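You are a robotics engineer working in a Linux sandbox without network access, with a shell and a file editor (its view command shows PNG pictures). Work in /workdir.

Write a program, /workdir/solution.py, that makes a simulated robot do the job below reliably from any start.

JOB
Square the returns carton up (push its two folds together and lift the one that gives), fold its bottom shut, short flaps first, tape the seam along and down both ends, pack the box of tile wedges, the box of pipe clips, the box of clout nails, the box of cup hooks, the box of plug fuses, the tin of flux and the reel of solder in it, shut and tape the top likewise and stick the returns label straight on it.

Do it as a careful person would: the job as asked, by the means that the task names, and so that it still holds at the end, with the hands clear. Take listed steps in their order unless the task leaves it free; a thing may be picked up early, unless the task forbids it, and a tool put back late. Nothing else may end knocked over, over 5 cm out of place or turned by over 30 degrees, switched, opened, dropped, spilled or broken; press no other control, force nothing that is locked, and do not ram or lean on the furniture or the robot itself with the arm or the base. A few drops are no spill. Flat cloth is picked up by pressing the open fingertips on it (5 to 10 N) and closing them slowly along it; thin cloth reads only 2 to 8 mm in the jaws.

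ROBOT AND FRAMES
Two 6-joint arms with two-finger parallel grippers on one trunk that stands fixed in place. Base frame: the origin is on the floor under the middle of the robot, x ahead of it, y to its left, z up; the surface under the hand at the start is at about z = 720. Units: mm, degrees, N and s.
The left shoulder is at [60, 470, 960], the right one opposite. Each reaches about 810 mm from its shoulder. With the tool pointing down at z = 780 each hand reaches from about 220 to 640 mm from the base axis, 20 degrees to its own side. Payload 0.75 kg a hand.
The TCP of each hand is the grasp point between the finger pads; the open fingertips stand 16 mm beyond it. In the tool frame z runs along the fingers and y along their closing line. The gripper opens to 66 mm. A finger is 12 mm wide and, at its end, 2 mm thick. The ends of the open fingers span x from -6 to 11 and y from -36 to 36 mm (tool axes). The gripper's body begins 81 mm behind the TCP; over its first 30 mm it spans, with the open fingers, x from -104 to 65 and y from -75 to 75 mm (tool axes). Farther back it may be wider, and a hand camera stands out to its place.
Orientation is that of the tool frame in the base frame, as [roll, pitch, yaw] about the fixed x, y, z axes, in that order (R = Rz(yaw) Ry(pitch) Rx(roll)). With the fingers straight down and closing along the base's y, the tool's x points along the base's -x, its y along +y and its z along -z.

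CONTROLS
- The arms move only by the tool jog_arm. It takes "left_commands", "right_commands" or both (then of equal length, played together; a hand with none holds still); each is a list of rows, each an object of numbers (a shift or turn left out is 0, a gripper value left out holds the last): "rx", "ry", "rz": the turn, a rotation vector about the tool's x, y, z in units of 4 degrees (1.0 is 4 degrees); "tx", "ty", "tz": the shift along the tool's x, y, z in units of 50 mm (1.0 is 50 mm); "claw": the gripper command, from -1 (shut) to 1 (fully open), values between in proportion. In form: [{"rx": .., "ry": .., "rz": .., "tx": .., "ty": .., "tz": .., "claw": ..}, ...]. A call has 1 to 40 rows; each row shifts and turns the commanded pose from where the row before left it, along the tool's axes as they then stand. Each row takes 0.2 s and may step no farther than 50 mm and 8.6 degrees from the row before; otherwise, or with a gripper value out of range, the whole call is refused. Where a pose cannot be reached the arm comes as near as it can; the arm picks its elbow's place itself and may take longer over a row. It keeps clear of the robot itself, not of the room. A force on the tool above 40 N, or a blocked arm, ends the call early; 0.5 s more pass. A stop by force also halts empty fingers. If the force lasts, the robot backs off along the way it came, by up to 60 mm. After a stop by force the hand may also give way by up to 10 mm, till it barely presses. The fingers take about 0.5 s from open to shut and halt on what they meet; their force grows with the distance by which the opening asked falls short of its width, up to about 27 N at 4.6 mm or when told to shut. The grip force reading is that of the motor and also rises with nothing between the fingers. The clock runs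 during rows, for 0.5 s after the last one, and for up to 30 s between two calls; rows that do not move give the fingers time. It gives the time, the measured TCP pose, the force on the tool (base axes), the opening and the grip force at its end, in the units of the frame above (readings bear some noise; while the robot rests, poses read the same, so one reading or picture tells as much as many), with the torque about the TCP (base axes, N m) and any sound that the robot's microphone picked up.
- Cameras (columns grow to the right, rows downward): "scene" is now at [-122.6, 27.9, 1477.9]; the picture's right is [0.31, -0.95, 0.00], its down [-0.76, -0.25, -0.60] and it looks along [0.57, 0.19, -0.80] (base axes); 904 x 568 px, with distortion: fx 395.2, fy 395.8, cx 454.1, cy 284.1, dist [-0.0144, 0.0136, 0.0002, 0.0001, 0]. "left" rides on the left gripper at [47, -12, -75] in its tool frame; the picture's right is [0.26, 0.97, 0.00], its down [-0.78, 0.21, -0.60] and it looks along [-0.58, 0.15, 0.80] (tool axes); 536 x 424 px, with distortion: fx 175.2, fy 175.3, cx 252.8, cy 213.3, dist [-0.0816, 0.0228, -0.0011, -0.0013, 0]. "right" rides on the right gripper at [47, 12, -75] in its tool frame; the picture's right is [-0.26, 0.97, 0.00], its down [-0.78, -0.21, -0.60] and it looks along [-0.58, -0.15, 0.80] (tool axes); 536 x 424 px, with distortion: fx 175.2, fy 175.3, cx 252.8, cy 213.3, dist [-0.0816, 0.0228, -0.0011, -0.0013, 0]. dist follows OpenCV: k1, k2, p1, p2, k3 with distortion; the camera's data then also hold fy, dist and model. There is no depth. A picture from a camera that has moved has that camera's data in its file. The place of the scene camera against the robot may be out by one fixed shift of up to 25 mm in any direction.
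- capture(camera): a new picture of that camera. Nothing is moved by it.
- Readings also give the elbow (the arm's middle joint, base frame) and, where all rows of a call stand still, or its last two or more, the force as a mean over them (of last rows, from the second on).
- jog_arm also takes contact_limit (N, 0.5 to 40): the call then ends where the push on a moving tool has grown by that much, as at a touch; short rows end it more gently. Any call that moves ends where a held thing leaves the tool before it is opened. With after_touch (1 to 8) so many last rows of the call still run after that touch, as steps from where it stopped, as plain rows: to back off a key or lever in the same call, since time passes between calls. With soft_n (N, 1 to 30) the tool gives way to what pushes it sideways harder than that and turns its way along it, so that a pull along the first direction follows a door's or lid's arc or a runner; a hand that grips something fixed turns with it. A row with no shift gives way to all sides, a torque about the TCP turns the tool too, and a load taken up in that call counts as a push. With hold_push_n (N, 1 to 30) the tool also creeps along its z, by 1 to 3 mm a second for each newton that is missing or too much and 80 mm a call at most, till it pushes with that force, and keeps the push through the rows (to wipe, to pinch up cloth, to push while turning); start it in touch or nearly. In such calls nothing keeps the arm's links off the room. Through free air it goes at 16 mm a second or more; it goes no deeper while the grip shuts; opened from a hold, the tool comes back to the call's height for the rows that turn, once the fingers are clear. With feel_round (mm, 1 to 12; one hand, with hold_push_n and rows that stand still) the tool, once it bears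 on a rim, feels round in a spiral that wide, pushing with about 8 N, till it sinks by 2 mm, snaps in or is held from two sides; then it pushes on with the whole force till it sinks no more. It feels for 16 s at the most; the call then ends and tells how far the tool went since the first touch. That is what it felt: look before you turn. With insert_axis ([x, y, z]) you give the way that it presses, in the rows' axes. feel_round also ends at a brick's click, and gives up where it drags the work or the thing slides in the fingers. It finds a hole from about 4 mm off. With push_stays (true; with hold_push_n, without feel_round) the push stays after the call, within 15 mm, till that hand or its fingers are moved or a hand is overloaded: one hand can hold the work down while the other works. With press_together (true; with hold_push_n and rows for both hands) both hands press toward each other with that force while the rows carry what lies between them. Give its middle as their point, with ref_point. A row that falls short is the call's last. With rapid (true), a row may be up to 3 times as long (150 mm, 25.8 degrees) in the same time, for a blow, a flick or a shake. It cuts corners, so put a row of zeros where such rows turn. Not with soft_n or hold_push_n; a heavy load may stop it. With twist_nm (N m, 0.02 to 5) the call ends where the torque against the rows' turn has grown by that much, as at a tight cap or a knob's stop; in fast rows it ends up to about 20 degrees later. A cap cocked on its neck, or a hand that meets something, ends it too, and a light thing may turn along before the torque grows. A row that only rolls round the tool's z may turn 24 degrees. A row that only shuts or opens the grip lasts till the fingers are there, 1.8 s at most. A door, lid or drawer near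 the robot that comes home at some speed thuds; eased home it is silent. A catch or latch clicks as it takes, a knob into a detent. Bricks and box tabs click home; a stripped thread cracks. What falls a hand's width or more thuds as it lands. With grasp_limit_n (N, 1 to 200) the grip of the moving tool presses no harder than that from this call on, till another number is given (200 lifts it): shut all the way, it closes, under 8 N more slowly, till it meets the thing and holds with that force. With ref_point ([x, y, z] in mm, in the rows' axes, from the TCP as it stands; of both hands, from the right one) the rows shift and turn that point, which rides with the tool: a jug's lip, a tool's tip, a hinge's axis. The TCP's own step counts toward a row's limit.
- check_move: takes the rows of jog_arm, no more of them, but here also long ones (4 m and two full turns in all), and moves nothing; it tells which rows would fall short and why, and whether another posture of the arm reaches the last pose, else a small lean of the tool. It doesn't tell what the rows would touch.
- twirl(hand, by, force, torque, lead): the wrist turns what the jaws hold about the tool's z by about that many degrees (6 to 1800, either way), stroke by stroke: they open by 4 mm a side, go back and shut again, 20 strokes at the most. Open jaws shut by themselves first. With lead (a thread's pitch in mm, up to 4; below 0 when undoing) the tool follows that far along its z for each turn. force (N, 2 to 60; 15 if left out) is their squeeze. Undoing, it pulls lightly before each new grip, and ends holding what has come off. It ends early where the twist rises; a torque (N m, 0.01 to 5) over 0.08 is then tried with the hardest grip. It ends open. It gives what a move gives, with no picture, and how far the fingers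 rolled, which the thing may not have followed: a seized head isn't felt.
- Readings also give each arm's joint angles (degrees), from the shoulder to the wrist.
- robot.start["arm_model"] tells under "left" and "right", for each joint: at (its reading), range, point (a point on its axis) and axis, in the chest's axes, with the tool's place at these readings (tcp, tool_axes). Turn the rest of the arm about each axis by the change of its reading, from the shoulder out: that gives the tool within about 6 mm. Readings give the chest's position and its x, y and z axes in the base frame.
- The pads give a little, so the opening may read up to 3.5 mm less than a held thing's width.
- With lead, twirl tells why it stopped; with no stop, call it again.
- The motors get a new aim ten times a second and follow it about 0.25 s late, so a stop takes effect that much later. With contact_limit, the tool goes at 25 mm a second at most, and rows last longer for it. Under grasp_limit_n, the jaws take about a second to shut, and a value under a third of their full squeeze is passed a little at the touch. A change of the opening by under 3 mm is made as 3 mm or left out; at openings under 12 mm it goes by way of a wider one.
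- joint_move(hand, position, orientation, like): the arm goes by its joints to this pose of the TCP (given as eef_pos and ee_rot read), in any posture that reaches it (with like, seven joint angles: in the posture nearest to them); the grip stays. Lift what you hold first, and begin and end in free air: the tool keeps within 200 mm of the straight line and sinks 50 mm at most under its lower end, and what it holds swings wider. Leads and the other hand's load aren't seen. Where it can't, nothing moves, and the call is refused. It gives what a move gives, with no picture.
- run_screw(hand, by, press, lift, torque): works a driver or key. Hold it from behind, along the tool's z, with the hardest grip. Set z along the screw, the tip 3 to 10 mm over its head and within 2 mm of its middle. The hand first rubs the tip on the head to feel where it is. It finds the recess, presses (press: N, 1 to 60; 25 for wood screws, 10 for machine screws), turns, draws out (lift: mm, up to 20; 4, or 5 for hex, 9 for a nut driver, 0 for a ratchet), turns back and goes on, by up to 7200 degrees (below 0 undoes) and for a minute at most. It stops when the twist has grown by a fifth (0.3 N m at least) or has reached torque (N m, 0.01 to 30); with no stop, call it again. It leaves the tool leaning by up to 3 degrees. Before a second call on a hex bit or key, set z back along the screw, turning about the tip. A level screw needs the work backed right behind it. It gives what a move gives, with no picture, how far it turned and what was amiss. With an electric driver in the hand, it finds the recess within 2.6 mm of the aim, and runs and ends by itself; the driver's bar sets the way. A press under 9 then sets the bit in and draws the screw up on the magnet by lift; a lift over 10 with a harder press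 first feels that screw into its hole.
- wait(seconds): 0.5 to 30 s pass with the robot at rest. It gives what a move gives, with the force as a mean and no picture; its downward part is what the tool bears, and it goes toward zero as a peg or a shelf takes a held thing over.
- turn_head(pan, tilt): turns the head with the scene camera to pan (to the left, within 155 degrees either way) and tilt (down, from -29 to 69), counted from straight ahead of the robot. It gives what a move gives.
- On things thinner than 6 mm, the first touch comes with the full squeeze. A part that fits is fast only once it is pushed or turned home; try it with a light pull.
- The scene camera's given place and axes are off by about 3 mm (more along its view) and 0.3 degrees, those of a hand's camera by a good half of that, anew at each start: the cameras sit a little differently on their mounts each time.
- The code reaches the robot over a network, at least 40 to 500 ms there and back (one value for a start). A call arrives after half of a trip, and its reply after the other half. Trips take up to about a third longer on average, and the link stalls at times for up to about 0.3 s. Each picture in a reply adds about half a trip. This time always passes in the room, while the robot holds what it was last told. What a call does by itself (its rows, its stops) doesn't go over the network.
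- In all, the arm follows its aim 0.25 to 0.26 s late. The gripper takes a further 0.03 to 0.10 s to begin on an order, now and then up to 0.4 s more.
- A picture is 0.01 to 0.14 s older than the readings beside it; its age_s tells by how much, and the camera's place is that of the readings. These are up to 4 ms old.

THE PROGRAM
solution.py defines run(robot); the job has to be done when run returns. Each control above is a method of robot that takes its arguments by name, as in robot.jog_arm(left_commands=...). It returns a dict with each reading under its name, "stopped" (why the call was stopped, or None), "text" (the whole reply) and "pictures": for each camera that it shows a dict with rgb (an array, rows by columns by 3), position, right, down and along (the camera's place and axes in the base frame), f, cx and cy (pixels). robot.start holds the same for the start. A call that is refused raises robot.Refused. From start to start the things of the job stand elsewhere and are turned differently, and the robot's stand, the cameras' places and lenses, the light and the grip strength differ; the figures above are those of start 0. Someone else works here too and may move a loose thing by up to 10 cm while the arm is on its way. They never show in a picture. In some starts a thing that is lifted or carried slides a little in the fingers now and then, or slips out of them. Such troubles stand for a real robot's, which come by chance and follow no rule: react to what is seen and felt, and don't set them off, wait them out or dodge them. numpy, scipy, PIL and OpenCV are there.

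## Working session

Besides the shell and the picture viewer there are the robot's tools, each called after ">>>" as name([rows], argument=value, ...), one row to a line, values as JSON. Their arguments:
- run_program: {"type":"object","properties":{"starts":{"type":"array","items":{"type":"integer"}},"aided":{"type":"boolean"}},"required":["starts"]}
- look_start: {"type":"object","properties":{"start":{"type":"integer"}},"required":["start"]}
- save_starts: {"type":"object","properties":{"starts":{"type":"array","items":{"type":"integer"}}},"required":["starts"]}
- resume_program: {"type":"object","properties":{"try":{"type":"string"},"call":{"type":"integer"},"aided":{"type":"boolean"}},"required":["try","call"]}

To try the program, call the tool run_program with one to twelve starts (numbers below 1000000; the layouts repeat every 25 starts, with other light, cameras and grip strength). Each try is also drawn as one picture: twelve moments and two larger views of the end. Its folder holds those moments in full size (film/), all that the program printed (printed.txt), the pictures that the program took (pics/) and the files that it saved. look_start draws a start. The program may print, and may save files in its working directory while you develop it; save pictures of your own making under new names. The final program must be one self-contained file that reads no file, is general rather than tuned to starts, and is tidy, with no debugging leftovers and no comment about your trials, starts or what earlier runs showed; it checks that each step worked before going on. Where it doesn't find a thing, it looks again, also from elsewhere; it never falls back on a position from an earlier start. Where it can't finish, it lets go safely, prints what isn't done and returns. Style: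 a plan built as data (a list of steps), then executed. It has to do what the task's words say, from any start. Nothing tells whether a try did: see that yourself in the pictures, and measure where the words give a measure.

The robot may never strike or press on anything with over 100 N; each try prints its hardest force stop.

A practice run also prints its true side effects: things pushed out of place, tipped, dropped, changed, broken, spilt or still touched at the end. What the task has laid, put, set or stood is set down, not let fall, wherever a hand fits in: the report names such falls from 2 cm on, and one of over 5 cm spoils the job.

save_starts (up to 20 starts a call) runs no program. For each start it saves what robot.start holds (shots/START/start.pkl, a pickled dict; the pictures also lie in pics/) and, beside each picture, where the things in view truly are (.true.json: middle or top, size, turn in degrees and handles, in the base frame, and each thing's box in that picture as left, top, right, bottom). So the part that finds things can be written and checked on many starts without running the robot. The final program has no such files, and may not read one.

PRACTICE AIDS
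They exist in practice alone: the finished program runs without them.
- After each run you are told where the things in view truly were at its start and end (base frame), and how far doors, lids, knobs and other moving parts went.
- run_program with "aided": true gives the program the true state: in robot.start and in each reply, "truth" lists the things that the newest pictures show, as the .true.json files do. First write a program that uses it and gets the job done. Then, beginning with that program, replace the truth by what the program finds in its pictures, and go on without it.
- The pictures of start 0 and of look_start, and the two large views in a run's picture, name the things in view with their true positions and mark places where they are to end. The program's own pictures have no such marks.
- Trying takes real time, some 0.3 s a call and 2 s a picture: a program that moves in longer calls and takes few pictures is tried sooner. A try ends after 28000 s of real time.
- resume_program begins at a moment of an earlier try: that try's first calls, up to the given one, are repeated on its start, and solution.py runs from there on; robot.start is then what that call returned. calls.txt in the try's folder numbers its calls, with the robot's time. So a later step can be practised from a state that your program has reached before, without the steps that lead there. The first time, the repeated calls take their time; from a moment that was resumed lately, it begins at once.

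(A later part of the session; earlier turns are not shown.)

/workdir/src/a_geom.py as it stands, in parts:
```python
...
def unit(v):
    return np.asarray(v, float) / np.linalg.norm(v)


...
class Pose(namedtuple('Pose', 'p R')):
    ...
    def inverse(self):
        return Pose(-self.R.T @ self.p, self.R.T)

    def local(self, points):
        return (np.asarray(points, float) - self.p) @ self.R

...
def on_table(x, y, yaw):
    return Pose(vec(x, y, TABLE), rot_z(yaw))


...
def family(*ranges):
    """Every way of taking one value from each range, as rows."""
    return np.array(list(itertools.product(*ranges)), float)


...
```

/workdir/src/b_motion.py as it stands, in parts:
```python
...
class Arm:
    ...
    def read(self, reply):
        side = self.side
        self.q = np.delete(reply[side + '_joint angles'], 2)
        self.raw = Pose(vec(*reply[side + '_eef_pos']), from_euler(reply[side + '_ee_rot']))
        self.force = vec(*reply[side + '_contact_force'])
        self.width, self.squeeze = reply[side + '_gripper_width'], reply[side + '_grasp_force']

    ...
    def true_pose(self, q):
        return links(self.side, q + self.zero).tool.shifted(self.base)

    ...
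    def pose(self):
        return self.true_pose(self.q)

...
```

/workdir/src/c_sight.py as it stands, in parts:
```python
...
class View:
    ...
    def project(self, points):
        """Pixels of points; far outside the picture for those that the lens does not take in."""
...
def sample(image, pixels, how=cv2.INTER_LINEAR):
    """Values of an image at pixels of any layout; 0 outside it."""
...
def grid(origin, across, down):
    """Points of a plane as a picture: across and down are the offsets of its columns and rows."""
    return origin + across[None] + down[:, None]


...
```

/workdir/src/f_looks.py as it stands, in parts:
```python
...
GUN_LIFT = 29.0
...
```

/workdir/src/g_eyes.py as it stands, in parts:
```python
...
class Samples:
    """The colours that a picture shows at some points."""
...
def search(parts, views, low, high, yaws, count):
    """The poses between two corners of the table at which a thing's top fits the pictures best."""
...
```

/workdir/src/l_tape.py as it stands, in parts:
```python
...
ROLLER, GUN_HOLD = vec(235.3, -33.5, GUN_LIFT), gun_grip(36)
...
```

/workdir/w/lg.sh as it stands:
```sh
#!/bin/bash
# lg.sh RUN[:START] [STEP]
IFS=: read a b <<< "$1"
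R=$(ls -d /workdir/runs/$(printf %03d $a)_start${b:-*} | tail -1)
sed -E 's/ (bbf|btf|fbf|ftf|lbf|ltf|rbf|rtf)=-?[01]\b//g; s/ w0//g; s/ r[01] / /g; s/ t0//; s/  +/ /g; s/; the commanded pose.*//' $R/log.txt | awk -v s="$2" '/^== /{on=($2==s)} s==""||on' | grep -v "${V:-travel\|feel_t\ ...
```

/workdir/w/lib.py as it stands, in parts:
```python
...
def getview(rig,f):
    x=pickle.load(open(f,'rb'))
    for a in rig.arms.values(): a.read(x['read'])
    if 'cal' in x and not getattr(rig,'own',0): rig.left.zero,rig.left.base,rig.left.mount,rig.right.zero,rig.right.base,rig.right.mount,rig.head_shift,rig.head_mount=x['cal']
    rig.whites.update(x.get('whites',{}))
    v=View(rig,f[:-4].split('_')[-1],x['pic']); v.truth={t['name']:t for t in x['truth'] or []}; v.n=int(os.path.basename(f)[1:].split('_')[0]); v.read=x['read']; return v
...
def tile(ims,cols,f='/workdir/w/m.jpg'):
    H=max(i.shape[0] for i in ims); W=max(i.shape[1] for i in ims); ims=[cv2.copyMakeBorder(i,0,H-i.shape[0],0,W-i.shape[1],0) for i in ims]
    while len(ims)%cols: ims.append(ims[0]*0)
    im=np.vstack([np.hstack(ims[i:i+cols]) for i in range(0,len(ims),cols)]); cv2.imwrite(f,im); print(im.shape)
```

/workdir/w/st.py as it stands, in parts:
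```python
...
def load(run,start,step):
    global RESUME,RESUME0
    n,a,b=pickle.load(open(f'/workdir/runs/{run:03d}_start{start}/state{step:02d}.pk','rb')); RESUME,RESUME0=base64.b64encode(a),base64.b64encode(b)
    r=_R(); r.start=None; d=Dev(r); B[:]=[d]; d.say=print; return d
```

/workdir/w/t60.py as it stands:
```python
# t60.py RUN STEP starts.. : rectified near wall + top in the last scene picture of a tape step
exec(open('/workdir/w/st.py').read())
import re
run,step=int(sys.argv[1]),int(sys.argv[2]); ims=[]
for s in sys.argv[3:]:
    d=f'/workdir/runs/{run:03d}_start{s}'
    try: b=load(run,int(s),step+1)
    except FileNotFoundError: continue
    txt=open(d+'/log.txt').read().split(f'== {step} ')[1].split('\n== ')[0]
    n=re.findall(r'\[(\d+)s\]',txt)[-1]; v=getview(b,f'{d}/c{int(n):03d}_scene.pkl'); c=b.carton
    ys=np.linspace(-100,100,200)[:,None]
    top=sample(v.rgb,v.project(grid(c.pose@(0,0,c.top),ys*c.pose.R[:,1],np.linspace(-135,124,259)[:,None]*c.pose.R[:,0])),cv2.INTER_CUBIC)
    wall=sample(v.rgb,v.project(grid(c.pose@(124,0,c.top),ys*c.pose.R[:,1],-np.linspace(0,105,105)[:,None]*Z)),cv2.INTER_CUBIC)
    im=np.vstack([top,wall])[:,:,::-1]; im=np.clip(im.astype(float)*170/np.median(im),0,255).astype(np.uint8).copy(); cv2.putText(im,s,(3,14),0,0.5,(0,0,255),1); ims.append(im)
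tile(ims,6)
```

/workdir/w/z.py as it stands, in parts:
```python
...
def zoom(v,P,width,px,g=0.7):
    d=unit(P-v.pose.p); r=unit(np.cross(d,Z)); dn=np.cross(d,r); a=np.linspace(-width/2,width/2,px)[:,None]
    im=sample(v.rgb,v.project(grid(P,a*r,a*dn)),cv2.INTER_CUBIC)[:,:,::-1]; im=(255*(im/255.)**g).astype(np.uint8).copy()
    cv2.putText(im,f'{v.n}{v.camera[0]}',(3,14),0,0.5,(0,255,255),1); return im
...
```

>>> run_program(starts=[140,142,146,147], aided=true)

```text
start 140: the program ran to its end; ended at 1100 s after 364 calls; force stops 0; side effects: none; picture: runs/103_start140/film.png
truly, at the start (base frame, mm): box of tile wedges middle [451.0, 180.0, 738.0], turned -92.0 degrees; returns carton inside top [375.0, -99.0, 808.0], turned -83.0 degrees; box of pipe clips middle [295.0, 149.0, 737.0], turned 84.0 degrees; box of clout nails middle [360.0, 250.0, 736.0], turned -52.0 degrees; box of cup hooks middle [540.0, 240.0, 734.0], turned -95.0 degrees; box of plug fuses middle [493.0, 84.0, 731.0], turned -50.0 degrees; tin of flux middle [600.0, 119.0, 737.0], turned 157.0 degrees; reel of solder middle [648.0, -125.0, 734.0], turned 95.0 degrees; returns label middle [666.0, -359.0, 795.0], turned -75.0 degrees; returns carton left bottom flap middle [326.0, -69.0, 729.0], turned to 0.0 degrees (shut 90.0, open 0.0); returns carton front bottom flap middle [326.0, -104.0, 722.0], turned to 0.0 degrees (shut 90.0, open 0.0); returns carton left wall middle [415.0, -59.0, 729.0], turned to 2.0 degrees (shut 90.0, open 0.0); returns carton back bottom flap middle [346.0, -273.0, 732.0], turned to 0.0 degrees (shut 90.0, open 0.0); returns carton back wall middle [439.0, -262.0, 732.0], turned to 178.0 degrees (shut 90.0, open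 0.0); returns carton left top flap middle [504.0, -48.0, 729.0], turned to 0.0 degrees (shut 90.0, open 0.0); returns carton front top flap middle [512.0, -83.0, 722.0], turned to 0.0 degrees (shut 90.0, open 0.0)
truly, at the end (base frame, mm): returns carton middle [416.0, 13.0, 856.0], turned 162.0 degrees; box of tile wedges middle [451.0, 180.0, 738.0], turned -92.0 degrees; returns carton inside top [389.0, -69.0, 901.0], turned 162.0 degrees; box of pipe clips middle [634.0, 263.0, 737.0], turned 160.0 degrees; box of clout nails middle [360.0, 250.0, 736.0], turned -52.0 degrees; box of cup hooks middle [540.0, 240.0, 734.0], turned -95.0 degrees; box of plug fuses middle [297.0, 205.0, 731.0], turned -49.0 degrees; tin of flux middle [600.0, 119.0, 737.0], turned 157.0 degrees; reel of solder middle [648.0, -125.0, 734.0], turned 95.0 degrees; returns label middle [666.0, -359.0, 795.0], turned -75.0 degrees; returns carton left wall middle [502.0, -106.0, 856.0], turned to 87.8 degrees (shut 90.0, open 0.0); returns carton left bottom flap middle [461.0, -91.0, 903.0], turned to 90.0 degrees (shut 90.0, open 0.0); returns carton left top flap middle [502.0, -106.0, 767.0], turned to -0.0 degrees (shut 90.0, open 0.0); returns carton back bottom flap middle [370.0, -109.0, 907.0], turned to 90.2 degrees (shut 90.0, open 0.0); returns carton back wall middle [356.0, -150.0, 856.0], turned to 92.2 degrees (shut 90.0, open 0.0); returns carton front bottom flap middle [403.0, -28.0, 907.0], turned to 90.3 degrees (shut 90.0, open 0.0)
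truly, parts that move: returns carton left bottom flap turns from 90 (shut) to 0 (open) degrees: 0 at the start, 0 to 146.7 on the way, 90 at the end; returns carton front bottom flap turns from 90 (shut) to 0 (open) degrees: 0 at the start, -1.5 to 90.4 on the way, 90.3 at the end; returns carton left wall turns from 90 (shut) to 0 (open) degrees: 2 at the start, 2 to 135 on the way, 87.8 at the end; returns carton back bottom flap turns from 90 (shut) to 0 (open) degrees: 0 at the start, -5.4 to 90.4 on the way, 90.2 at the end; returns carton back wall turns from 90 (shut) to 0 (open) degrees: 178 at the start, 45 to 178 on the way, 92.2 at the end; returns carton left top flap turns from 90 (shut) to 0 (open) degrees: 0 at the start, 0 to 0 on the way, -0 at the end; returns carton front top flap turns from 90 (shut) to 0 (open) degrees: 0 at the start, -1.3 to 0.3 on the way, -0.2 at the end; returns carton back top flap turns from 90 (shut) to 0 (open) degrees: 0 at the start, 0 to 2.7 on the way, 1.3 at the end
done

start 142: the program ran to its end; ended at 873 s after 324 calls; force stops 0; side effects: none; picture: runs/103_start142/film.png
truly, at the start (base frame, mm): returns carton middle [393.0, 6.0, 722.0], turned -85.0 degrees; box of tile wedges middle [541.0, 310.0, 738.0], turned 14.0 degrees; returns carton inside top [349.0, 2.0, 808.0], turned -85.0 degrees; box of pipe clips middle [304.0, 206.0, 737.0], turned 12.0 degrees; box of clout nails middle [447.0, 200.0, 736.0], turned -147.0 degrees; box of cup hooks middle [313.0, 322.0, 734.0], turned 59.0 degrees; box of plug fuses middle [615.0, 91.0, 731.0], turned -62.0 degrees; tin of flux middle [546.0, 208.0, 737.0], turned 135.0 degrees; reel of solder middle [663.0, 191.0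, 734.0], turned -93.0 degrees; returns label middle [654.0, -297.0, 795.0], turned -85.0 degrees; returns carton front bottom flap middle [300.0, -2.0, 722.0], turned to 0.0 degrees (shut 90.0, open 0.0); returns carton left bottom flap middle [300.0, 33.0, 729.0], turned to 0.0 degrees (shut 90.0, open 0.0); returns carton back bottom flap middle [314.0, -172.0, 732.0], turned to 0.0 degrees (shut 90.0, open 0.0); returns carton left wall middle [390.0, 41.0, 729.0], turned to 2.0 degrees (shut 90.0, open 0.0); returns carton back wall middle [407.0, -164.0, 732.0], turned to 178.0 degrees (shut 90.0, open 0.0); returns carton left top flap middle [480.0, 48.0, 729.0], turned to 0.0 degrees (shut 90.0, open 0.0)
truly, at the end (base frame, mm): returns carton middle [407.0, 9.0, 856.0], turned 166.0 degrees; box of tile wedges middle [541.0, 310.0, 738.0], turned 14.0 degrees; returns carton inside top [386.0, -75.0, 901.0], turned 166.0 degrees; box of pipe clips middle [304.0, 206.0, 737.0], turned 12.0 degrees; box of clout nails middle [418.0, 259.0, 736.0], turned 150.0 degrees; box of cup hooks middle [313.0, 322.0, 734.0], turned 59.0 degrees; box of plug fuses middle [615.0, 91.0, 731.0], turned -62.0 degrees; tin of flux middle [546.0, 208.0, 737.0], turned 135.0 degrees; reel of solder middle [663.0, 191.0, 734.0], turned -93.0 degrees; returns label middle [654.0, -297.0, 795.0], turned -85.0 degrees; returns carton left wall middle [501.0, -105.0, 856.0], turned to 87.9 degrees (shut 90.0, open 0.0); returns carton left bottom flap middle [459.0, -93.0, 903.0], turned to 90.0 degrees (shut 90.0, open 0.0); returns carton left top flap middle [501.0, -105.0, 767.0], turned to -0.0 degrees (shut 90.0, open 0.0); returns carton back bottom flap middle [369.0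, -116.0, 907.0], turned to 90.2 degrees (shut 90.0, open 0.0); label feeder middle [680.0, -295.0, 757.0], turned -85.0 degrees; returns carton back wall middle [358.0, -158.0, 856.0], turned to 92.1 degrees (shut 90.0, open 0.0)
truly, parts that move: returns carton front bottom flap turns from 90 (shut) to 0 (open) degrees: 0 at the start, -1.5 to 90.3 on the way, 90.3 at the end; returns carton left bottom flap turns from 90 (shut) to 0 (open) degrees: 0 at the start, 0 to 143 on the way, 90 at the end; returns carton back bottom flap turns from 90 (shut) to 0 (open) degrees: 0 at the start, -5 to 90.3 on the way, 90.2 at the end; returns carton left wall turns from 90 (shut) to 0 (open) degrees: 2 at the start, 2 to 135 on the way, 87.9 at the end; returns carton back wall turns from 90 (shut) to 0 (open) degrees: 178 at the start, 45 to 178 on the way, 92.1 at the end; returns carton left top flap turns from 90 (shut) to 0 (open) degrees: 0 at the start, 0 to 0 on the way, -0 at the end; returns carton front top flap turns from 90 (shut) to 0 (open) degrees: 0 at the start, 0 to 0.5 on the way, 0.5 at the end; returns carton back top flap turns from 90 (shut) to 0 (open) degrees: 0 at the start, -1.4 to 1.7 on the way, 0.8 at the end
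done

start 146: the program ran to its end; ended at 612 s after 219 calls; force stops 0; side effects: none; picture: runs/103_start146/film.png
truly, at the start (base frame, mm): box of tile wedges middle [490.0, 319.0, 738.0], turned 22.0 degrees; returns carton inside top [263.0, -15.0, 808.0], turned -81.0 degrees; box of pipe clips middle [307.0, 271.0, 737.0], turned -166.0 degrees; box of clout nails middle [350.0, 359.0, 736.0], turned -95.0 degrees; box of cup hooks middle [274.0, 368.0, 734.0], turned -71.0 degrees; box of plug fuses middle [610.0, 153.0, 731.0], turned 16.0 degrees; tin of flux middle [597.0, 298.0, 737.0], turned -162.0 degrees; reel of solder middle [485.0, 209.0, 734.0], turned 25.0 degrees; returns label middle [711.0, -259.0, 795.0], turned -77.0 degrees; returns carton front top flap middle [400.0, 7.0, 722.0], turned to 0.0 degrees (shut 90.0, open 0.0); returns carton left wall middle [301.0, 27.0, 729.0], turned to 2.0 degrees (shut 90.0, open 0.0); returns carton left top flap middle [390.0, 41.0, 729.0], turned to 0.0 degrees (shut 90.0, open 0.0); returns carton back wall middle [334.0, -176.0, 732.0], turned to 178.0 degrees (shut 90.0, open 0.0); returns carton back top flap middle [427.0, -160.0, 732.0], turned to 0.0 degrees (shut 90.0, open 0.0); returns carton front bottom flap middle [214.0, -23.0, 722.0], turned to 0.0 degrees (shut 90.0, open 0.0); returns carton left bottom flap middle [212.0, 12.0, 729.0], turned to 0.0 degrees (shut 90.0, open 0.0)
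truly, at the end (base frame, mm): returns carton middle [517.0, -30.0, 856.0], turned 169.0 degrees; box of tile wedges middle [490.0, 319.0, 738.0], turned 22.0 degrees; returns carton inside top [500.0, -115.0, 901.0], turned 169.0 degrees; box of pipe clips middle [307.0, 271.0, 737.0], turned -166.0 degrees; box of clout nails middle [350.0, 359.0, 736.0], turned -95.0 degrees; box of cup hooks middle [274.0, 368.0, 734.0], turned -71.0 degrees; box of plug fuses middle [610.0, 153.0, 731.0], turned 16.0 degrees; tin of flux middle [597.0, 298.0, 737.0], turned -162.0 degrees; reel of solder middle [412.0, 265.0, 734.0], turned 30.0 degrees; returns label middle [711.0, -259.0, 795.0], turned -77.0 degrees; returns carton back bottom flap middle [484.0, -165.0, 933.0], turned to 52.5 degrees (shut 90.0, open 0.0); returns carton back wall middle [477.0, -199.0, 856.0], turned to 92.3 degrees (shut 90.0, open 0.0); red tape gun middle [485.0, -354.0, 749.0], turned -14.0 degrees; returns carton right bottom flap middle [420.0, -101.0, 903.0], turned to 90.3 degrees (shut 90.0, open 0.0); returns carton back top flap middle [478.0, -198.0, 763.0], turned to 1.4 degrees (shut 90.0, open 0.0); returns carton right wall middle [378.0, -91.0, 856.0], turned to 87.7 degrees (shut 90.0, open 0.0)
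truly, parts that move: returns carton front top flap turns from 90 (shut) to 0 (open) degrees: 0 at the start, -1.5 to 0.1 on the way, -1.2 at the end; returns carton left wall turns from 90 (shut) to 0 (open) degrees: 2 at the start, 2 to 135 on the way, 87.7 at the end; returns carton left top flap turns from 90 (shut) to 0 (open) degrees: 0 at the start, 0 to 0 on the way, 0 at the end; returns carton back wall turns from 90 (shut) to 0 (open) degrees: 178 at the start, 45 to 178 on the way, 92.3 at the end; returns carton back top flap turns from 90 (shut) to 0 (open) degrees: 0 at the start, -0.9 to 1.9 on the way, 1.4 at the end; returns carton front bottom flap turns from 90 (shut) to 0 (open) degrees: 0 at the start, -1.5 to 90.3 on the way, 53.4 at the end; returns carton left bottom flap turns from 90 (shut) to 0 (open) degrees: 0 at the start, 0 to 150.4 on the way, 91.6 at the end; returns carton back bottom flap turns from 90 (shut) to 0 (open) degrees: 0 at the start, -2.7 to 90.3 on the way, 52.5 at the end
done

start 147: the program ran to its end; ended at 595 s after 211 calls; force stops 0; side effects: none; picture: runs/103_start147/film.png
truly, at the start (base frame, mm): returns carton middle [390.0, 25.0, 722.0], turned -90.0 degrees; box of tile wedges middle [628.0, 104.0, 738.0], turned 7.0 degrees; returns carton inside top [345.0, 25.0, 808.0], turned -90.0 degrees; box of pipe clips middle [264.0, 228.0, 737.0], turned 49.0 degrees; box of clout nails middle [357.0, 407.0, 736.0], turned -176.0 degrees; box of cup hooks middle [274.0, 394.0, 734.0], turned 108.0 degrees; box of plug fuses middle [506.0, 284.0, 731.0], turned 103.0 degrees; tin of flux middle [501.0, 398.0, 737.0], turned 55.0 degrees; reel of solder middle [628.0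, 247.0, 734.0], turned -166.0 degrees; returns label middle [615.0, -295.0, 795.0], turned -90.0 degrees; returns carton back bottom flap middle [296.0, -145.0, 732.0], turned to 0.0 degrees (shut 90.0, open 0.0); returns carton front bottom flap middle [296.0, 25.0, 722.0], turned to 0.0 degrees (shut 90.0, open 0.0); returns carton left bottom flap middle [300.0, 60.0, 729.0], turned to 0.0 degrees (shut 90.0, open 0.0); returns carton back wall middle [390.0, -145.0, 732.0], turned to 178.0 degrees (shut 90.0, open 0.0); returns carton left wall middle [390.0, 60.0, 729.0], turned to 2.0 degrees (shut 90.0, open 0.0); returns carton back top flap middle [484.0, -145.0, 732.0], turned to 0.0 degrees (shut 90.0, open 0.0)
truly, at the end (base frame, mm): returns carton middle [368.0, -144.0, 856.0], turned -146.0 degrees; box of tile wedges middle [628.0, 104.0, 738.0], turned 7.0 degrees; box of pipe clips middle [394.0, 269.0, 737.0], turned -31.0 degrees; box of clout nails middle [357.0, 407.0, 736.0], turned -176.0 degrees; box of cup hooks middle [274.0, 394.0, 734.0], turned 108.0 degrees; box of plug fuses middle [506.0, 284.0, 731.0], turned 103.0 degrees; tin of flux middle [501.0, 398.0, 737.0], turned 55.0 degrees; reel of solder middle [628.0, 247.0, 734.0], turned -166.0 degrees; returns label middle [615.0, -295.0, 795.0], turned -90.0 degrees; returns carton right bottom flap middle [348.0, -263.0, 902.0], turned to 92.0 degrees (shut 90.0, open 0.0); returns carton back bottom flap middle [439.0, -263.0, 933.0], turned to 53.5 degrees (shut 90.0, open 0.0); returns carton right wall middle [311.0, -286.0, 856.0], turned to 87.8 degrees (shut 90.0, open 0.0); returns carton back wall middle [458.0, -292.0, 856.0], turned to 92.2 degrees (shut 90.0, open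 0.0); returns carton front bottom flap middle [386.0, -173.0, 933.0], turned to 52.4 degrees (shut 90.0, open 0.0); returns carton right top flap middle [312.0, -285.0, 767.0], turned to 1.4 degrees (shut 90.0, open 0.0); red tape gun middle [449.0, -433.0, 749.0], turned -1.0 degrees
truly, parts that move: returns carton back bottom flap turns from 90 (shut) to 0 (open) degrees: 0 at the start, -6.6 to 90.5 on the way, 53.5 at the end; returns carton front bottom flap turns from 90 (shut) to 0 (open) degrees: 0 at the start, -1.4 to 90.3 on the way, 52.4 at the end; returns carton left bottom flap turns from 90 (shut) to 0 (open) degrees: 0 at the start, 0 to 146 on the way, 89 at the end; returns carton back wall turns from 90 (shut) to 0 (open) degrees: 178 at the start, 45 to 178 on the way, 92.2 at the end; returns carton left wall turns from 90 (shut) to 0 (open) degrees: 2 at the start, 2 to 135 on the way, 92.1 at the end; returns carton back top flap turns from 90 (shut) to 0 (open) degrees: 0 at the start, 0 to 3.7 on the way, 3.7 at the end; returns carton left top flap turns from 90 (shut) to 0 (open) degrees: 0 at the start, 0 to 0 on the way, -0 at the end; returns carton front top flap turns from 90 (shut) to 0 (open) degrees: 0 at the start, -0.4 to 0 on the way, -0.4 at the end
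done
```

```bash
cd /workdir; cat > w/py.sh <<'Q'
#!/bin/bash
# py.sh RUN : lateral offset and swing at the probes
for d in /workdir/runs/$(printf %03d $1)_*; do echo "#${d##*/}"; grep -E "PROBE|^!!|cover" $d/log.txt | sed -E 's/.*PROBE ([^ ]+) true (-?[0-9]+),(-?[0-9]+),(-?[0-9]+) model -?[0-9]+,(-?[0-9]+),.*handle (-?[0-9]+),(-?[0-9]+),(-?[0-9]+) rot -?[0-9]+,(-?[0-9]+),.*/\1:\3(\5)r\9/; s/^ +cover /c/' | cut -c1-70 | awk '/^!! variant/{printf "\n"} {printf "%s ",$0}'; echo; done
Q
chmod +x w/py.sh; w/py.sh 103
```

```text
#103_start140

!! variant 1 first:-2(-1)r-1 catch18:-5(-3)r0 k5:2(-1)r-1 k9:-5(-4)r0 k11:-4(-1)r0 k12:-4(3)r0 k14:2(1)r-1 k18:5(3)r-1 k30:4(2)r-1 k34:4(0)r-2 k36:22(4)r-6 low:23(2)r-6 c1.00 c0.75 c1.00 
!! variant 2 first:0(-1)r-1 catch48:5(8)r0 k5:10(8)r-2 k9:-5(-6)r-1 k11:-2(-6)r-2 k12:7(-2)r-5 k14:23(3)r-7 k18:22(0)r-8 k30:24(3)r-7 k34:22(-1)r-7 k36:27(0)r-8 low:30(1)r-9 c1.00 c0.75 c1.00 
!! variant 0 first:2(0)r-1 catch24:2(2)r0 k5:10(2)r-2 k9:-3(-7)r-1 k11:8(1)r-2 k12:8(3)r-1 k14:9(1)r-2 k18:11(4)r-2 k30:11(2)r-3 k34:5(-2)r-2 k36:12(1)r-3 low:12(2)r-3 c1.00 c0.75 c1.00 !! done 
#103_start142

!! variant 1 first:7(0)r-1 catch0:6(-2)r-2 k5:7(0)r-1 k9:6(-1)r-1 k11:17(7)r-2 k12:10(2)r-2 k14:11(0)r-3 k18:14(1)r-3 k30:15(2)r-3 k34:11(-2)r-2 k36:12(-2)r-4 low:27(1)r-8 c0.26 !! the tape does not cover the seam 
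!! variant 2 first:-6(-1)r3 catch6:-7(-2)r3 k5:-1(0)r2 k9:-4(-1)r2 k11:-7(-1)r2 k12:-7(0)r2 k14:-1(-1)r1 k18:2(1)r1 k30:3(2)r1 k34:3(1)r0 k36:3(2)r-2 low:9(1)r-4 c1.00 c1.00 c1.00 
!! variant 0 first:7(-2)r-1 catch0:6(-3)r-1 k5:10(-1)r-2 k9:7(-3)r-1 k11:20(6)r-3 k12:20(9)r-2 k14:16(-1)r-3 k18:13(-2)r-3 k30:13(1)r-3 k34:9(-3)r-2 k36:17(0)r-4 low:25(1)r-6 c1.00 c1.00 c1.00 !! done 
#103_start146

!! variant 1 first:6(-1)r-2 catch18:2(-2)r-1 k5:8(-2)r-3 k9:10(-3)r-3 k11:13(5)r-2 k12:9(4)r-3 k14:10(0)r-2 k18:14(1)r-4 k30:13(1)r-4 k34:13(2)r-2 k36:21(5)r-4 low:25(3)r-5 c0.36 !! the tape does not cover the seam 
!! variant 2 !! the left hand cannot reach [518. -26. 828.] 
!! variant 0 !! the left hand cannot reach [517. -25. 828.] !! done 
#103_start147

!! variant 1 first:8(1)r-2 catch24:7(-1)r-1 k5:15(4)r-2 k9:6(-6)r-3 k11:19(5)r-4 k12:18(7)r-4 k14:18(1)r-5 k18:22(-2)r-7 k30:24(3)r-7 k34:24(1)r-8 k36:28(3)r-8 low:37(2)r-12 !! stopped in row 33 (right hand): the arm was blocked; the commanded  
!! variant 2 !! the left hand cannot reach [388. -40. 828.] 
!! variant 0 !! the left hand cannot reach [387. -40. 828.] !! done 
```

```bash
cd /workdir
python3 - <<'Q'
import pickle,glob,re,numpy as np,cv2
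ims=[]
for s,k in ((142,0),(142,1),(142,2),(142,3),(147,1),(140,4)):
    d=f'runs/103_start{s}'; L=open(d+'/log.txt').read().split('== 6')[1].split('\n')
    ns=[int(re.search(r'\d+',L[i]).group()) for i in range(len(L)) if re.match(r'\s+\[\d+r\]$',L[i]) and 'hand sees' not in L[i+1] and 'cover' not in L[i+1]]
    im=pickle.load(open(f'{d}/c{ns[k]:03d}_right.pkl','rb'))['pic']['rgb'][:,:,::-1]; im=(255*(im/255.)**0.7).astype(np.uint8); im=cv2.resize(im,None,fx=0.8,fy=0.8); cv2.putText(im,f'{s}:{ns[k]}',(3,14),0,0.5,(0,255,255),1); ims.append(im)
cv2.imwrite('w/m.jpg',np.vstack([np.hstack(ims[:3]),np.hstack(ims[3:])]))
Q
```

```text
(no output)
```

View /workdir/w/m.jpg

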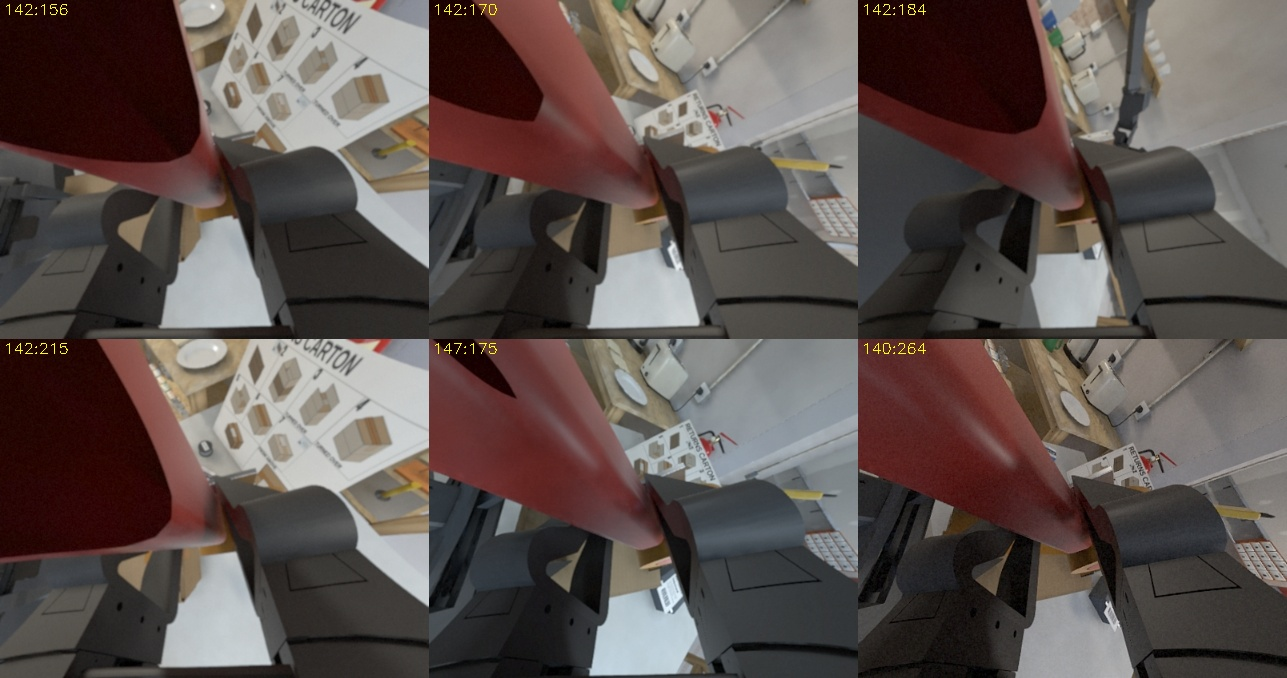

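```bash
cd /workdir; cat > w/pb.py <<'Q'
exec(open('/workdir/w/st.py').read())
exec(open('/workdir/w/z.py').read().split("if __name__")[0].split('\n',2)[2])
import re,glob
def probes(run,s,step=6):
    d=f'/workdir/runs/{run:03d}_start{s}'; L=open(d+'/log.txt').read().split(f'== {step} ')[1].split('\n== ')[0].split('\n'); b=load(run,s,step); out=[]
    for i,l in enumerate(L):
        m=re.match(r'\s+carton .* -> (-?\d+),(-?\d+),(-?\d+)',l)
        if m: P=on_table(*map(float,m.groups()))
        m=re.search(r'PROBE (\w+) true (-?\d+),(-?\d+),(-?\d+) model (-?\d+),(-?\d+)',l)
        if m:
            n=int(re.search(r'\[(\d+)s',L[i-1]).group(1)); out.append((m.group(1),f'{d}/c{n:03d}_scene.pkl',P,float(m.group(3)),float(m.group(6))))
    return b,out
Q
cat > w/t65.py <<'Q'
exec(open('/workdir/w/pb.py').read())
ims=[]
for s in (142,147):
    b,ps=probes(103,s)
    for tag,f,P,y,m in ps[:9]:
        if tag in('first','k9','k12','k30'):
            v=getview(b,f); G=b.right.true_pose(v.joints['right'])@GUN_HOLD.inverse(); v.n=tag
            im=zoom(v,G@(60,0,29),260,320); 
            d=unit(G@(60,0,29)-v.pose.p); r=unit(np.cross(d,Z)); dn=np.cross(d,r); a=np.linspace(-130,130,320)[:,None]
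            fr=sample(v.free,v.project(grid(G@(60,0,29),a*r,a*dn)),cv2.INTER_NEAREST); cs,_=cv2.findContours((fr==0).astype(np.uint8),cv2.RETR_LIST,cv2.CHAIN_APPROX_NONE); cv2.drawContours(im,cs,-1,(0,255,0),1)
            ims.append(im)
tile(ims,4)
Q
python3 w/t65.py; cat w/st.py
```

```text
(640, 1280, 3)
# load(run,start,step) -> Dev bench at that state (offline)
exec(open('/workdir/w/lib.py').read())
import base64
LAST=ONCE=0; RESUME=RESUME0=b''
os.chdir('/workdir/w/dry'); exec(open('/workdir/src/dev.py').read())
def load(run,start,step):
    global RESUME,RESUME0
    n,a,b=pickle.load(open(f'/workdir/runs/{run:03d}_start{start}/state{step:02d}.pk','rb')); RESUME,RESUME0=base64.b64encode(a),base64.b64encode(b)
    r=_R(); r.start=None; d=Dev(r); B[:]=[d]; d.say=print; return d
```

View /workdir/w/m.jpg

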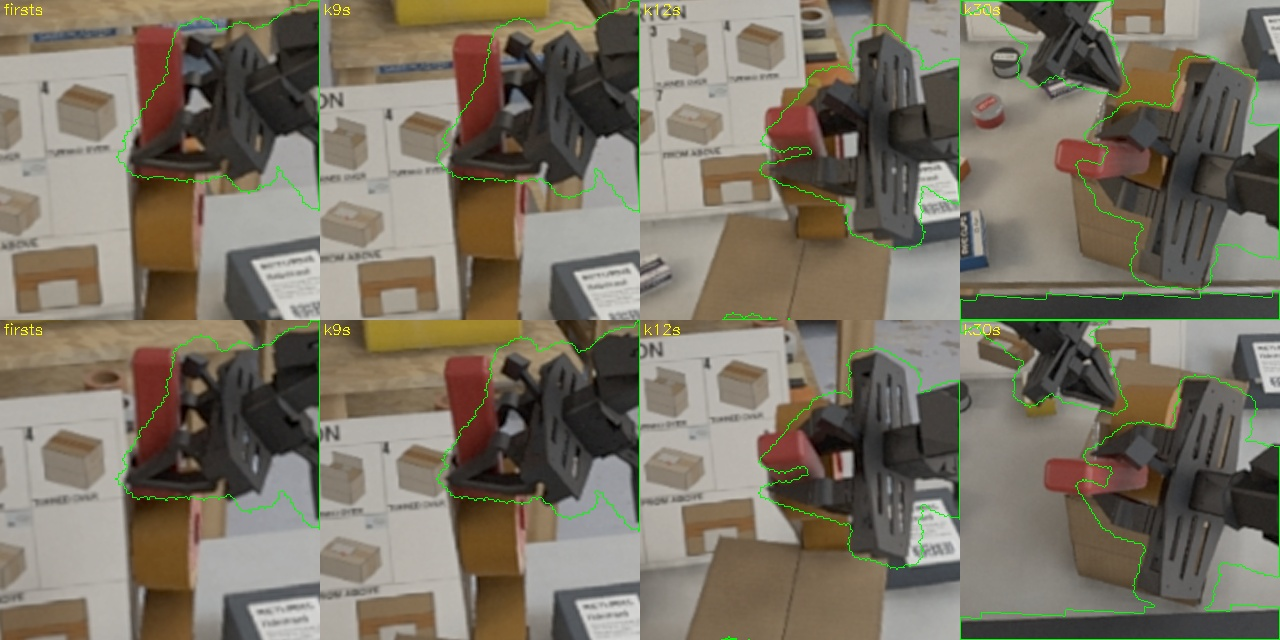

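```bash
cd /workdir; cat > w/t66.py <<'Q'
exec(open('/workdir/w/pb.py').read())
ims=[]
us=np.arange(-70,250,1.0); ws=np.arange(-70,70,1.0)
for run,s,k in ((103,142,0),(103,147,0),(103,140,0),(103,146,0),(98,137,0),(98,138,0),(103,142,1),(98,140,0)):
    b,ps=probes(run,s); tag,f,P,y,m=[p for p in ps if p[0]=='first'][k]
    v=getview(b,f); G=b.right.true_pose(v.joints['right'])@GUN_HOLD.inverse()
    pts=G@(family(us,(-28,),ws+29)).reshape(len(us),len(ws),3)
    S=Samples(v,pts); im=sample(v.rgb,v.project(pts),cv2.INTER_CUBIC)[:,:,::-1]; im=(255*(im/255.)**0.7).astype(np.uint8).copy()
    t=np.clip((S.red-S.blue)*130,0,255).astype(np.uint8); cv2.putText(im,'%d'%(y-m),(3,14),0,0.5,(0,255,255),1)
    ims.append(np.vstack([im,np.dstack([t]*3)])); print(s,[np.round(np.median((S.red-S.blue)[a:a+20,60:80]),2) for a in (20,170,200,260)])
cv2.imwrite('/workdir/w/m.jpg',np.hstack(ims))
Q
python3 w/t66.py
```

```text
142 [np.float32(1.39), np.float32(1.46), np.float32(1.48), np.float32(1.1)]
147 [np.float32(1.39), np.float32(1.49), np.float32(1.46), np.float32(1.15)]
140 [np.float32(1.37), np.float32(1.45), np.float32(1.48), np.float32(1.12)]
146 [np.float32(1.38), np.float32(1.46), np.float32(1.4), np.float32(1.23)]
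137 [np.float32(1.35), np.float32(1.5), np.float32(1.55), np.float32(1.33)]
138 [np.float32(1.35), np.float32(1.46), np.float32(1.62), np.float32(1.35)]
142 [np.float32(1.38), np.float32(1.5), np.float32(1.51), np.float32(1.12)]
140 [np.float32(1.37), np.float32(1.46), np.float32(1.57), np.float32(1.08)]
```

View /workdir/w/m.jpg

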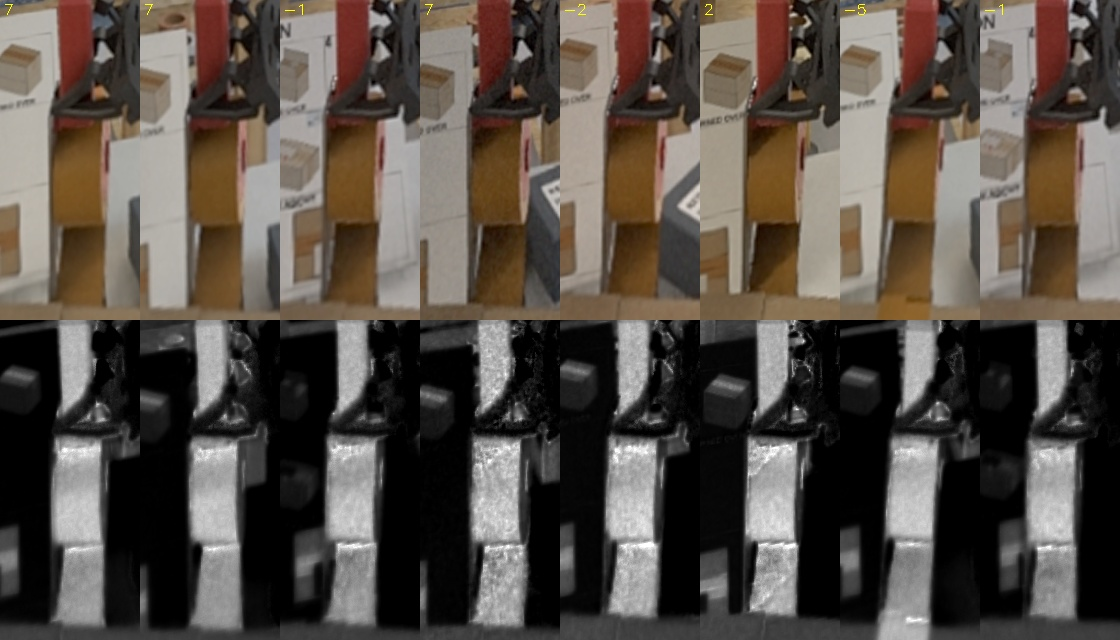

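```bash
cd /workdir; cat > w/t67.py <<'Q'
exec(open('/workdir/w/pb.py').read())
def band(view,G,us,v,half):
    ws=np.arange(-60,61.)
    S=Samples(view,G@family(us,(v,),ws+GUN_LIFT).reshape(len(us),len(ws),3))
    t=np.clip(S.red-S.blue,0.5,1.1).mean(0); sc=np.convolve(t,np.ones(2*half+1),'same')-0
    wgt=np.maximum(sc-(sc.max()-2),0); return (wgt@ws)/wgt.sum(), sc.max()/(2*half+1)
rows=[]
for run,s in ((103,142),(103,147),(103,140),(103,146),(98,137),(98,138),(98,140),(98,142),(98,146)):
    b,ps=probes(run,s)
    for tag,f,P,y,m in ps:
        if tag not in('first','k9','up5'): continue
        v=getview(b,f); G=b.right.true_pose(v.joints['right'])@GUN_HOLD.inverse(); m=P.local(G@ROLLER)[1]
        a,qa=band(v,G,np.arange(205,226,2),-42,24); r,qr=band(v,G,np.arange(115,150,2),-29,24); h,qh=band(v,G,np.arange(-45,5,3),-11,15)
        e=r+(r-h)*(235-132)/(132+20)
        rows.append((tag=='first',y,m,m+a,m+r,m+e))
        if tag=='first': print(run,s,tag,'true %d model %.0f | web %.1f roll %.1f line %.1f | %.2f %.2f'%(y,m,m+a,m+r,m+e,qa,qr))
R=np.array(rows)
for k in (1,0):
    D=R[R[:,0]==k]; print(k,[(round(np.mean(D[:,i]-D[:,1]),1),round(np.std(D[:,i]-D[:,1]),1)) for i in (2,3,4,5)])
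Q
python3 w/t67.py
```

```text
103 142 first true 7 model 1 | web 12.5 roll 7.5 line 10.2 | 0.88 1.09
103 142 first true -6 model -2 | web -5.7 roll -2.2 line -6.7 | 1.08 1.06
103 142 first true 7 model -3 | web 2.9 roll 2.9 line 4.8 | 1.05 1.08
103 147 first true 8 model 1 | web 9.2 roll 4.6 line 7.6 | 0.95 1.07
103 140 first true -2 model -0 | web 3.0 roll -0.5 line -0.3 | 0.82 1.06
103 140 first true 0 model -0 | web 3.9 roll 3.5 line 5.9 | 1.07 1.07
103 140 first true 2 model -0 | web 3.6 roll 2.3 line 4.5 | 1.06 1.07
103 146 first true 6 model -0 | web 10.1 roll 5.0 line 7.9 | 0.91 1.08
98 137 first true -1 model 2 | web 6.8 roll 2.3 line 2.4 | 0.67 1.07
98 138 first true -1 model -2 | web 4.6 roll -2.0 line -1.9 | 0.62 1.09
98 140 first true -4 model -3 | web 2.5 roll -2.9 line -2.3 | 0.66 1.07
98 142 first true -2 model -2 | web 7.1 roll 3.1 line 4.6 | 0.53 1.07
98 146 first true 3 model -1 | web 9.6 roll 3.6 line 5.6 | 0.71 1.08
1 [(np.float64(-2.0), np.float64(4.1)), (np.float64(4.1), np.float64(3.4)), (np.float64(0.8), np.float64(2.6)), (np.float64(1.9), np.float64(2.5))]
0 [(np.float64(-2.7), np.float64(5.7)), (np.float64(10.0), np.float64(4.8)), (np.float64(7.0), np.float64(4.9)), (np.float64(13.3), np.float64(7.4))]
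```

```bash
cd /workdir; W=200 w/lg.sh 103:146 6 | sed -n '/k18/,/does not/p' | cut -c1-175 | grep -v "^ \[.*s\] [b-z]"; W=200 w/lg.sh 103:147 6 | sed -n '/k34/,/blocked/p' | cut -c1-175 | grep -v "^ \[.*s\] [b-z]"; python3 w/fm.py 103 2>&1 | tail -1; cat w/fm.py | head -12
```

```text
 PROBE k18 true -38,14,13 model -8,1,-1 goal -17,0,7 | handle 5,-3,-7 rot 1,-4,9 | carton -2,-4 F -2,-5,2 w22.8
195 end_tape R 179,7,1079 e -6,2,-6 F 1,-4,0 w23 heard:snap
 [196s] C 408,18,856 y163 t90 bbf=90 fbf=90 ftf=-2 lbf=92 lw=88 rbf=90
 PROBE k30 true 106,13,13 model 137,1,-1 goal 126,0,7 | handle 4,-3,-5 rot 1,-4,9 | carton -2,-4 F -2,3,0 w22.8
197 end_tape R 75,23,1001 e -9,0,-3 r2 F 1,-2,-2 w22 heard:rip
 [198s] C 408,19,856 y163 t90 bbf=53 fbf=90 lbf=92 lw=88 rbf=90
 PROBE k34 true 164,13,-28 model 162,2,-13 goal 150,0,-5 | handle 9,8,0 rot 0,-2,-5 | carton -2,-4 F -2,2,-2 w21.7
199 end_tape R 98,17,980 e 8,-4,-2 r2 F -3,2,-1 w22
 [200s] C 408,19,856 y163 t90 bbf=53 fbf=90 lbf=92 lw=91 rbf=90
 PROBE k36 true 132,21,-37 model 129,5,-19 goal 137,0,-16 | handle 8,8,-1 rot 1,-4,-6 | carton -1,-5 F 4,-1,-1 w22.0
202 bear R 99,17,978 e 3,-2,-4 F -7,4,-5 w22
203 end_tape R 100,17,965 e 4,-2,-1 F -5,2,0 w22
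204 bear R 100,17,963 e 1,-1,-3 F -6,3,-2 w22
205 end_tape R 107,15,951 e 1,-1,-2 F -5,2,-3 w22
 [206s] C 408,19,856 y163 t90 bbf=53 fbf=90 lbf=92 lw=92 rbf=90
 PROBE low true 131,25,-77 model 126,3,-58 goal 127,0,-56 | handle 9,8,-2 rot 1,-5,-7 | carton -1,-5 F 5,-1,-3 w22.0
208 end_tape R 152,16,1123 e -2,1,-1 F -1,1,-7 w22
209 tape L 422,2,959 e -1,0,-1 F 0,0,-2
212 put_back R 419,-363,741 e 0,1,1 F 1,1,-3 w20
213 put_back R 419,-364,739 e -1,0,-1 F 2,0,-2 w20
215 put_back R 409,-362,815 e -2,0,-2 F 4,1,-3 w50
 [217s] C 517,-30,856 y169 t90 bbf=52 bw=92 rbf=90 rw=88
 carton 379,-67,162 -> 498,-123,168 q0.84
 carton 379,-67,162 -> 498,-123,168 q0.84
 carton 379,-67,162 -> 499,-123,168 q0.84
 carton 379,-67,162 -> 498,-124,168 q0.83
 carton 379,-67,162 -> 498,-124,168 q0.83
 cover 0.36
!! the tape does not cover the seam
 PROBE k34 true 149,24,-4 model 161,1,-11 goal 150,0,-5 | handle 9,8,-5 rot 1,-8,1 | carton -2,0 F 0,-1,-2 w21.5
187 end_tape R 92,10,983 e 3,-2,2 F -4,2,-1 w22
 [188s] C 408,4,856 y163 t90 bbf=53 fbf=90 lbf=90 lw=92 rbf=92
 PROBE k36 true 132,28,-18 model 135,3,-16 goal 137,0,-16 | handle 10,8,-5 rot 1,-8,-2 | carton -5,1 F 5,0,-1 w21.5
190 end_tape R 92,10,967 e 3,-2,1 F -5,2,-1 w22
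191 bear R 92,10,967 e 0,-1,1 F -7,3,-2 w22
192 end_tape R 103,8,952 e 5,-1,-1 F -6,2,-1 w22
 [193s] C 408,4,856 y163 t90 bbf=53 fbf=90 lbf=90 lw=92 rbf=92
 PROBE low true 133,37,-65 model 129,2,-57 goal 134,0,-56 | handle 10,11,-7 rot 2,-12,-4 | carton -5,1 F 6,0,-1 w21.8
195 end_tape R 148,9,1123 e 1,1,0 F 0,1,-6 w22
196 tape L 420,-8,962 e -2,-1,2 F 2,0,-3
 TROUBLE stopped in row 33 (right hand): the arm was blocked
ValueError: cannot write empty image
# fm.py RUN idx... : crops of film frames -> w/m.jpg
import sys,glob
from PIL import Image,ImageDraw
d=sorted(glob.glob('/workdir/runs/%03d_*'%int(sys.argv[1].split(':')[0])+(sys.argv[1].split(':')[1] if ':' in sys.argv[1] else '')))[-1]; fs=sorted(glob.glob(d+'/film/*.png')); print([f.split('/')[-1][:-4] for f in fs])
ids=[int(a) for a in sys.argv[2:]]; cols=2 if len(ids)<5 else 3; w0=1200//cols; h0=w0*2//3
W=Image.new('RGB',(1200,h0*((len(ids)+cols-1)//cols)))
    m=Image.open(fs[i]).convert('RGB'); w,h=m.size; m=m.crop((int(w*.25),int(h*.15),int(w*.8),int(h*.735))).resize((w0,h0),Image.LANCZOS).point(lambda v:255*(v/255)**.7)
    ImageDraw.Draw(m).text((3,3),fs[i].split('/')[-1][:-4],fill='yellow'); W.paste(m,(k%cols*w0,k//cols*h0))
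W.save('/workdir/w/m.jpg')
```

```bash
cd /workdir; python3 w/t60.py 103 6 140 142; for s in 140 142; do grep -E "PROBE (k34|k36|low)" runs/103_start$s/log.txt | cut -c10-120; done; grep -E "PROBE (k34|k36|low)|end_tape|bear" runs/103_start140/log.txt | head -12| grep -o "heard.*\|PROBE [a-z0-9]*" | tr '\n' ' '
```

```text
(364, 1200, 3)
k34 true 154,4,-9 model 159,0,-13 goal 150,0,-5 | handle 11,1,-1 rot 0,-2,2 | carton -10,-1 F 0,0,-3 w21.8
k36 true 139,22,-38 model 128,4,-20 goal 137,0,-16 | handle 10,6,-5 rot 1,-6,-6 | carton -10,-1 F 3,-1,-3 w22.4
low true 140,23,-77 model 126,2,-56 goal 130,0,-56 | handle 10,7,-5 rot 1,-6,-7 | carton -10,-2 F 5,0,0 w22.4
k34 true 158,22,-17 model 159,-1,-12 goal 150,0,-5 | handle 12,5,-5 rot 1,-7,-2 | carton -9,0 F 0,0,-2 w20.7
k36 true 139,27,-34 model 134,0,-18 goal 137,0,-16 | handle 13,6,-5 rot 1,-8,-5 | carton -9,0 F 5,0,-2 w21.1
low true 139,30,-69 model 133,1,-56 goal 134,0,-56 | handle 13,7,-6 rot 2,-9,-5 | carton -10,-1 F 7,-1,-3 w21.1
k34 true 158,5,-19 model 160,-2,-9 goal 150,0,-5 | handle 16,6,-2 rot 0,-2,-3 | carton -9,-2 F -2,2,-3 w21.8
k36 true 139,12,-34 model 135,1,-16 goal 137,0,-16 | handle 16,7,-2 rot 1,-3,-6 | carton -9,-2 F 5,0,-2 w22.1
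low true 138,12,-74 model 135,2,-56 goal 137,0,-56 | handle 16,7,-2 rot 0,-3,-5 | carton -9,-2 F 6,0,0 w22.1
k34 true 155,11,-6 model 162,-2,-11 goal 150,0,-5 | handle 1,1,3 rot 0,-2,1 | carton 1,0 F 0,-1,-3 w21.8
k36 true 139,12,-13 model 140,-2,-13 goal 137,0,-16 | handle 0,3,1 rot 1,-4,-1 | carton 0,0 F 8,-1,1 w21.8
low true 139,27,-63 model 133,1,-56 goal 134,0,-56 | handle 0,4,-2 rot 1,-8,-3 | carton 0,0 F 6,-2,-2 w21.8
k34 true 152,3,-2 model 161,1,-11 goal 150,0,-5 | handle 2,0,6 rot 0,0,3 | carton 0,0 F 0,0,-2 w21.8
k36 true 137,3,-14 model 135,2,-19 goal 137,0,-16 | handle 2,0,4 rot 0,-2,2 | carton -7,3 F 6,1,-2 w21.8
low true 138,9,-65 model 134,1,-57 goal 137,0,-56 | handle 9,6,2 rot 1,-4,-3 | carton -8,2 F 5,0,-3 w21.8
k34 true 156,9,-6 model 160,-3,-12 goal 150,0,-5 | handle 0,0,3 rot 0,-2,2 | carton 1,-1 F -1,0,-2 w21.8
k36 true 140,17,-19 model 139,0,-17 goal 137,0,-16 | handle 0,2,2 rot 1,-4,-1 | carton 1,-1 F 8,0,-1 w21.8
low true 141,25,-62 model 134,1,-56 goal 137,0,-56 | handle -1,4,0 rot 1,-6,-3 | carton 1,-1 F 6,0,-1 w21.8
heard:rip heard:rip, rip, rip, rip PROBE k34 heard:rip PROBE k36 PROBE low 
```

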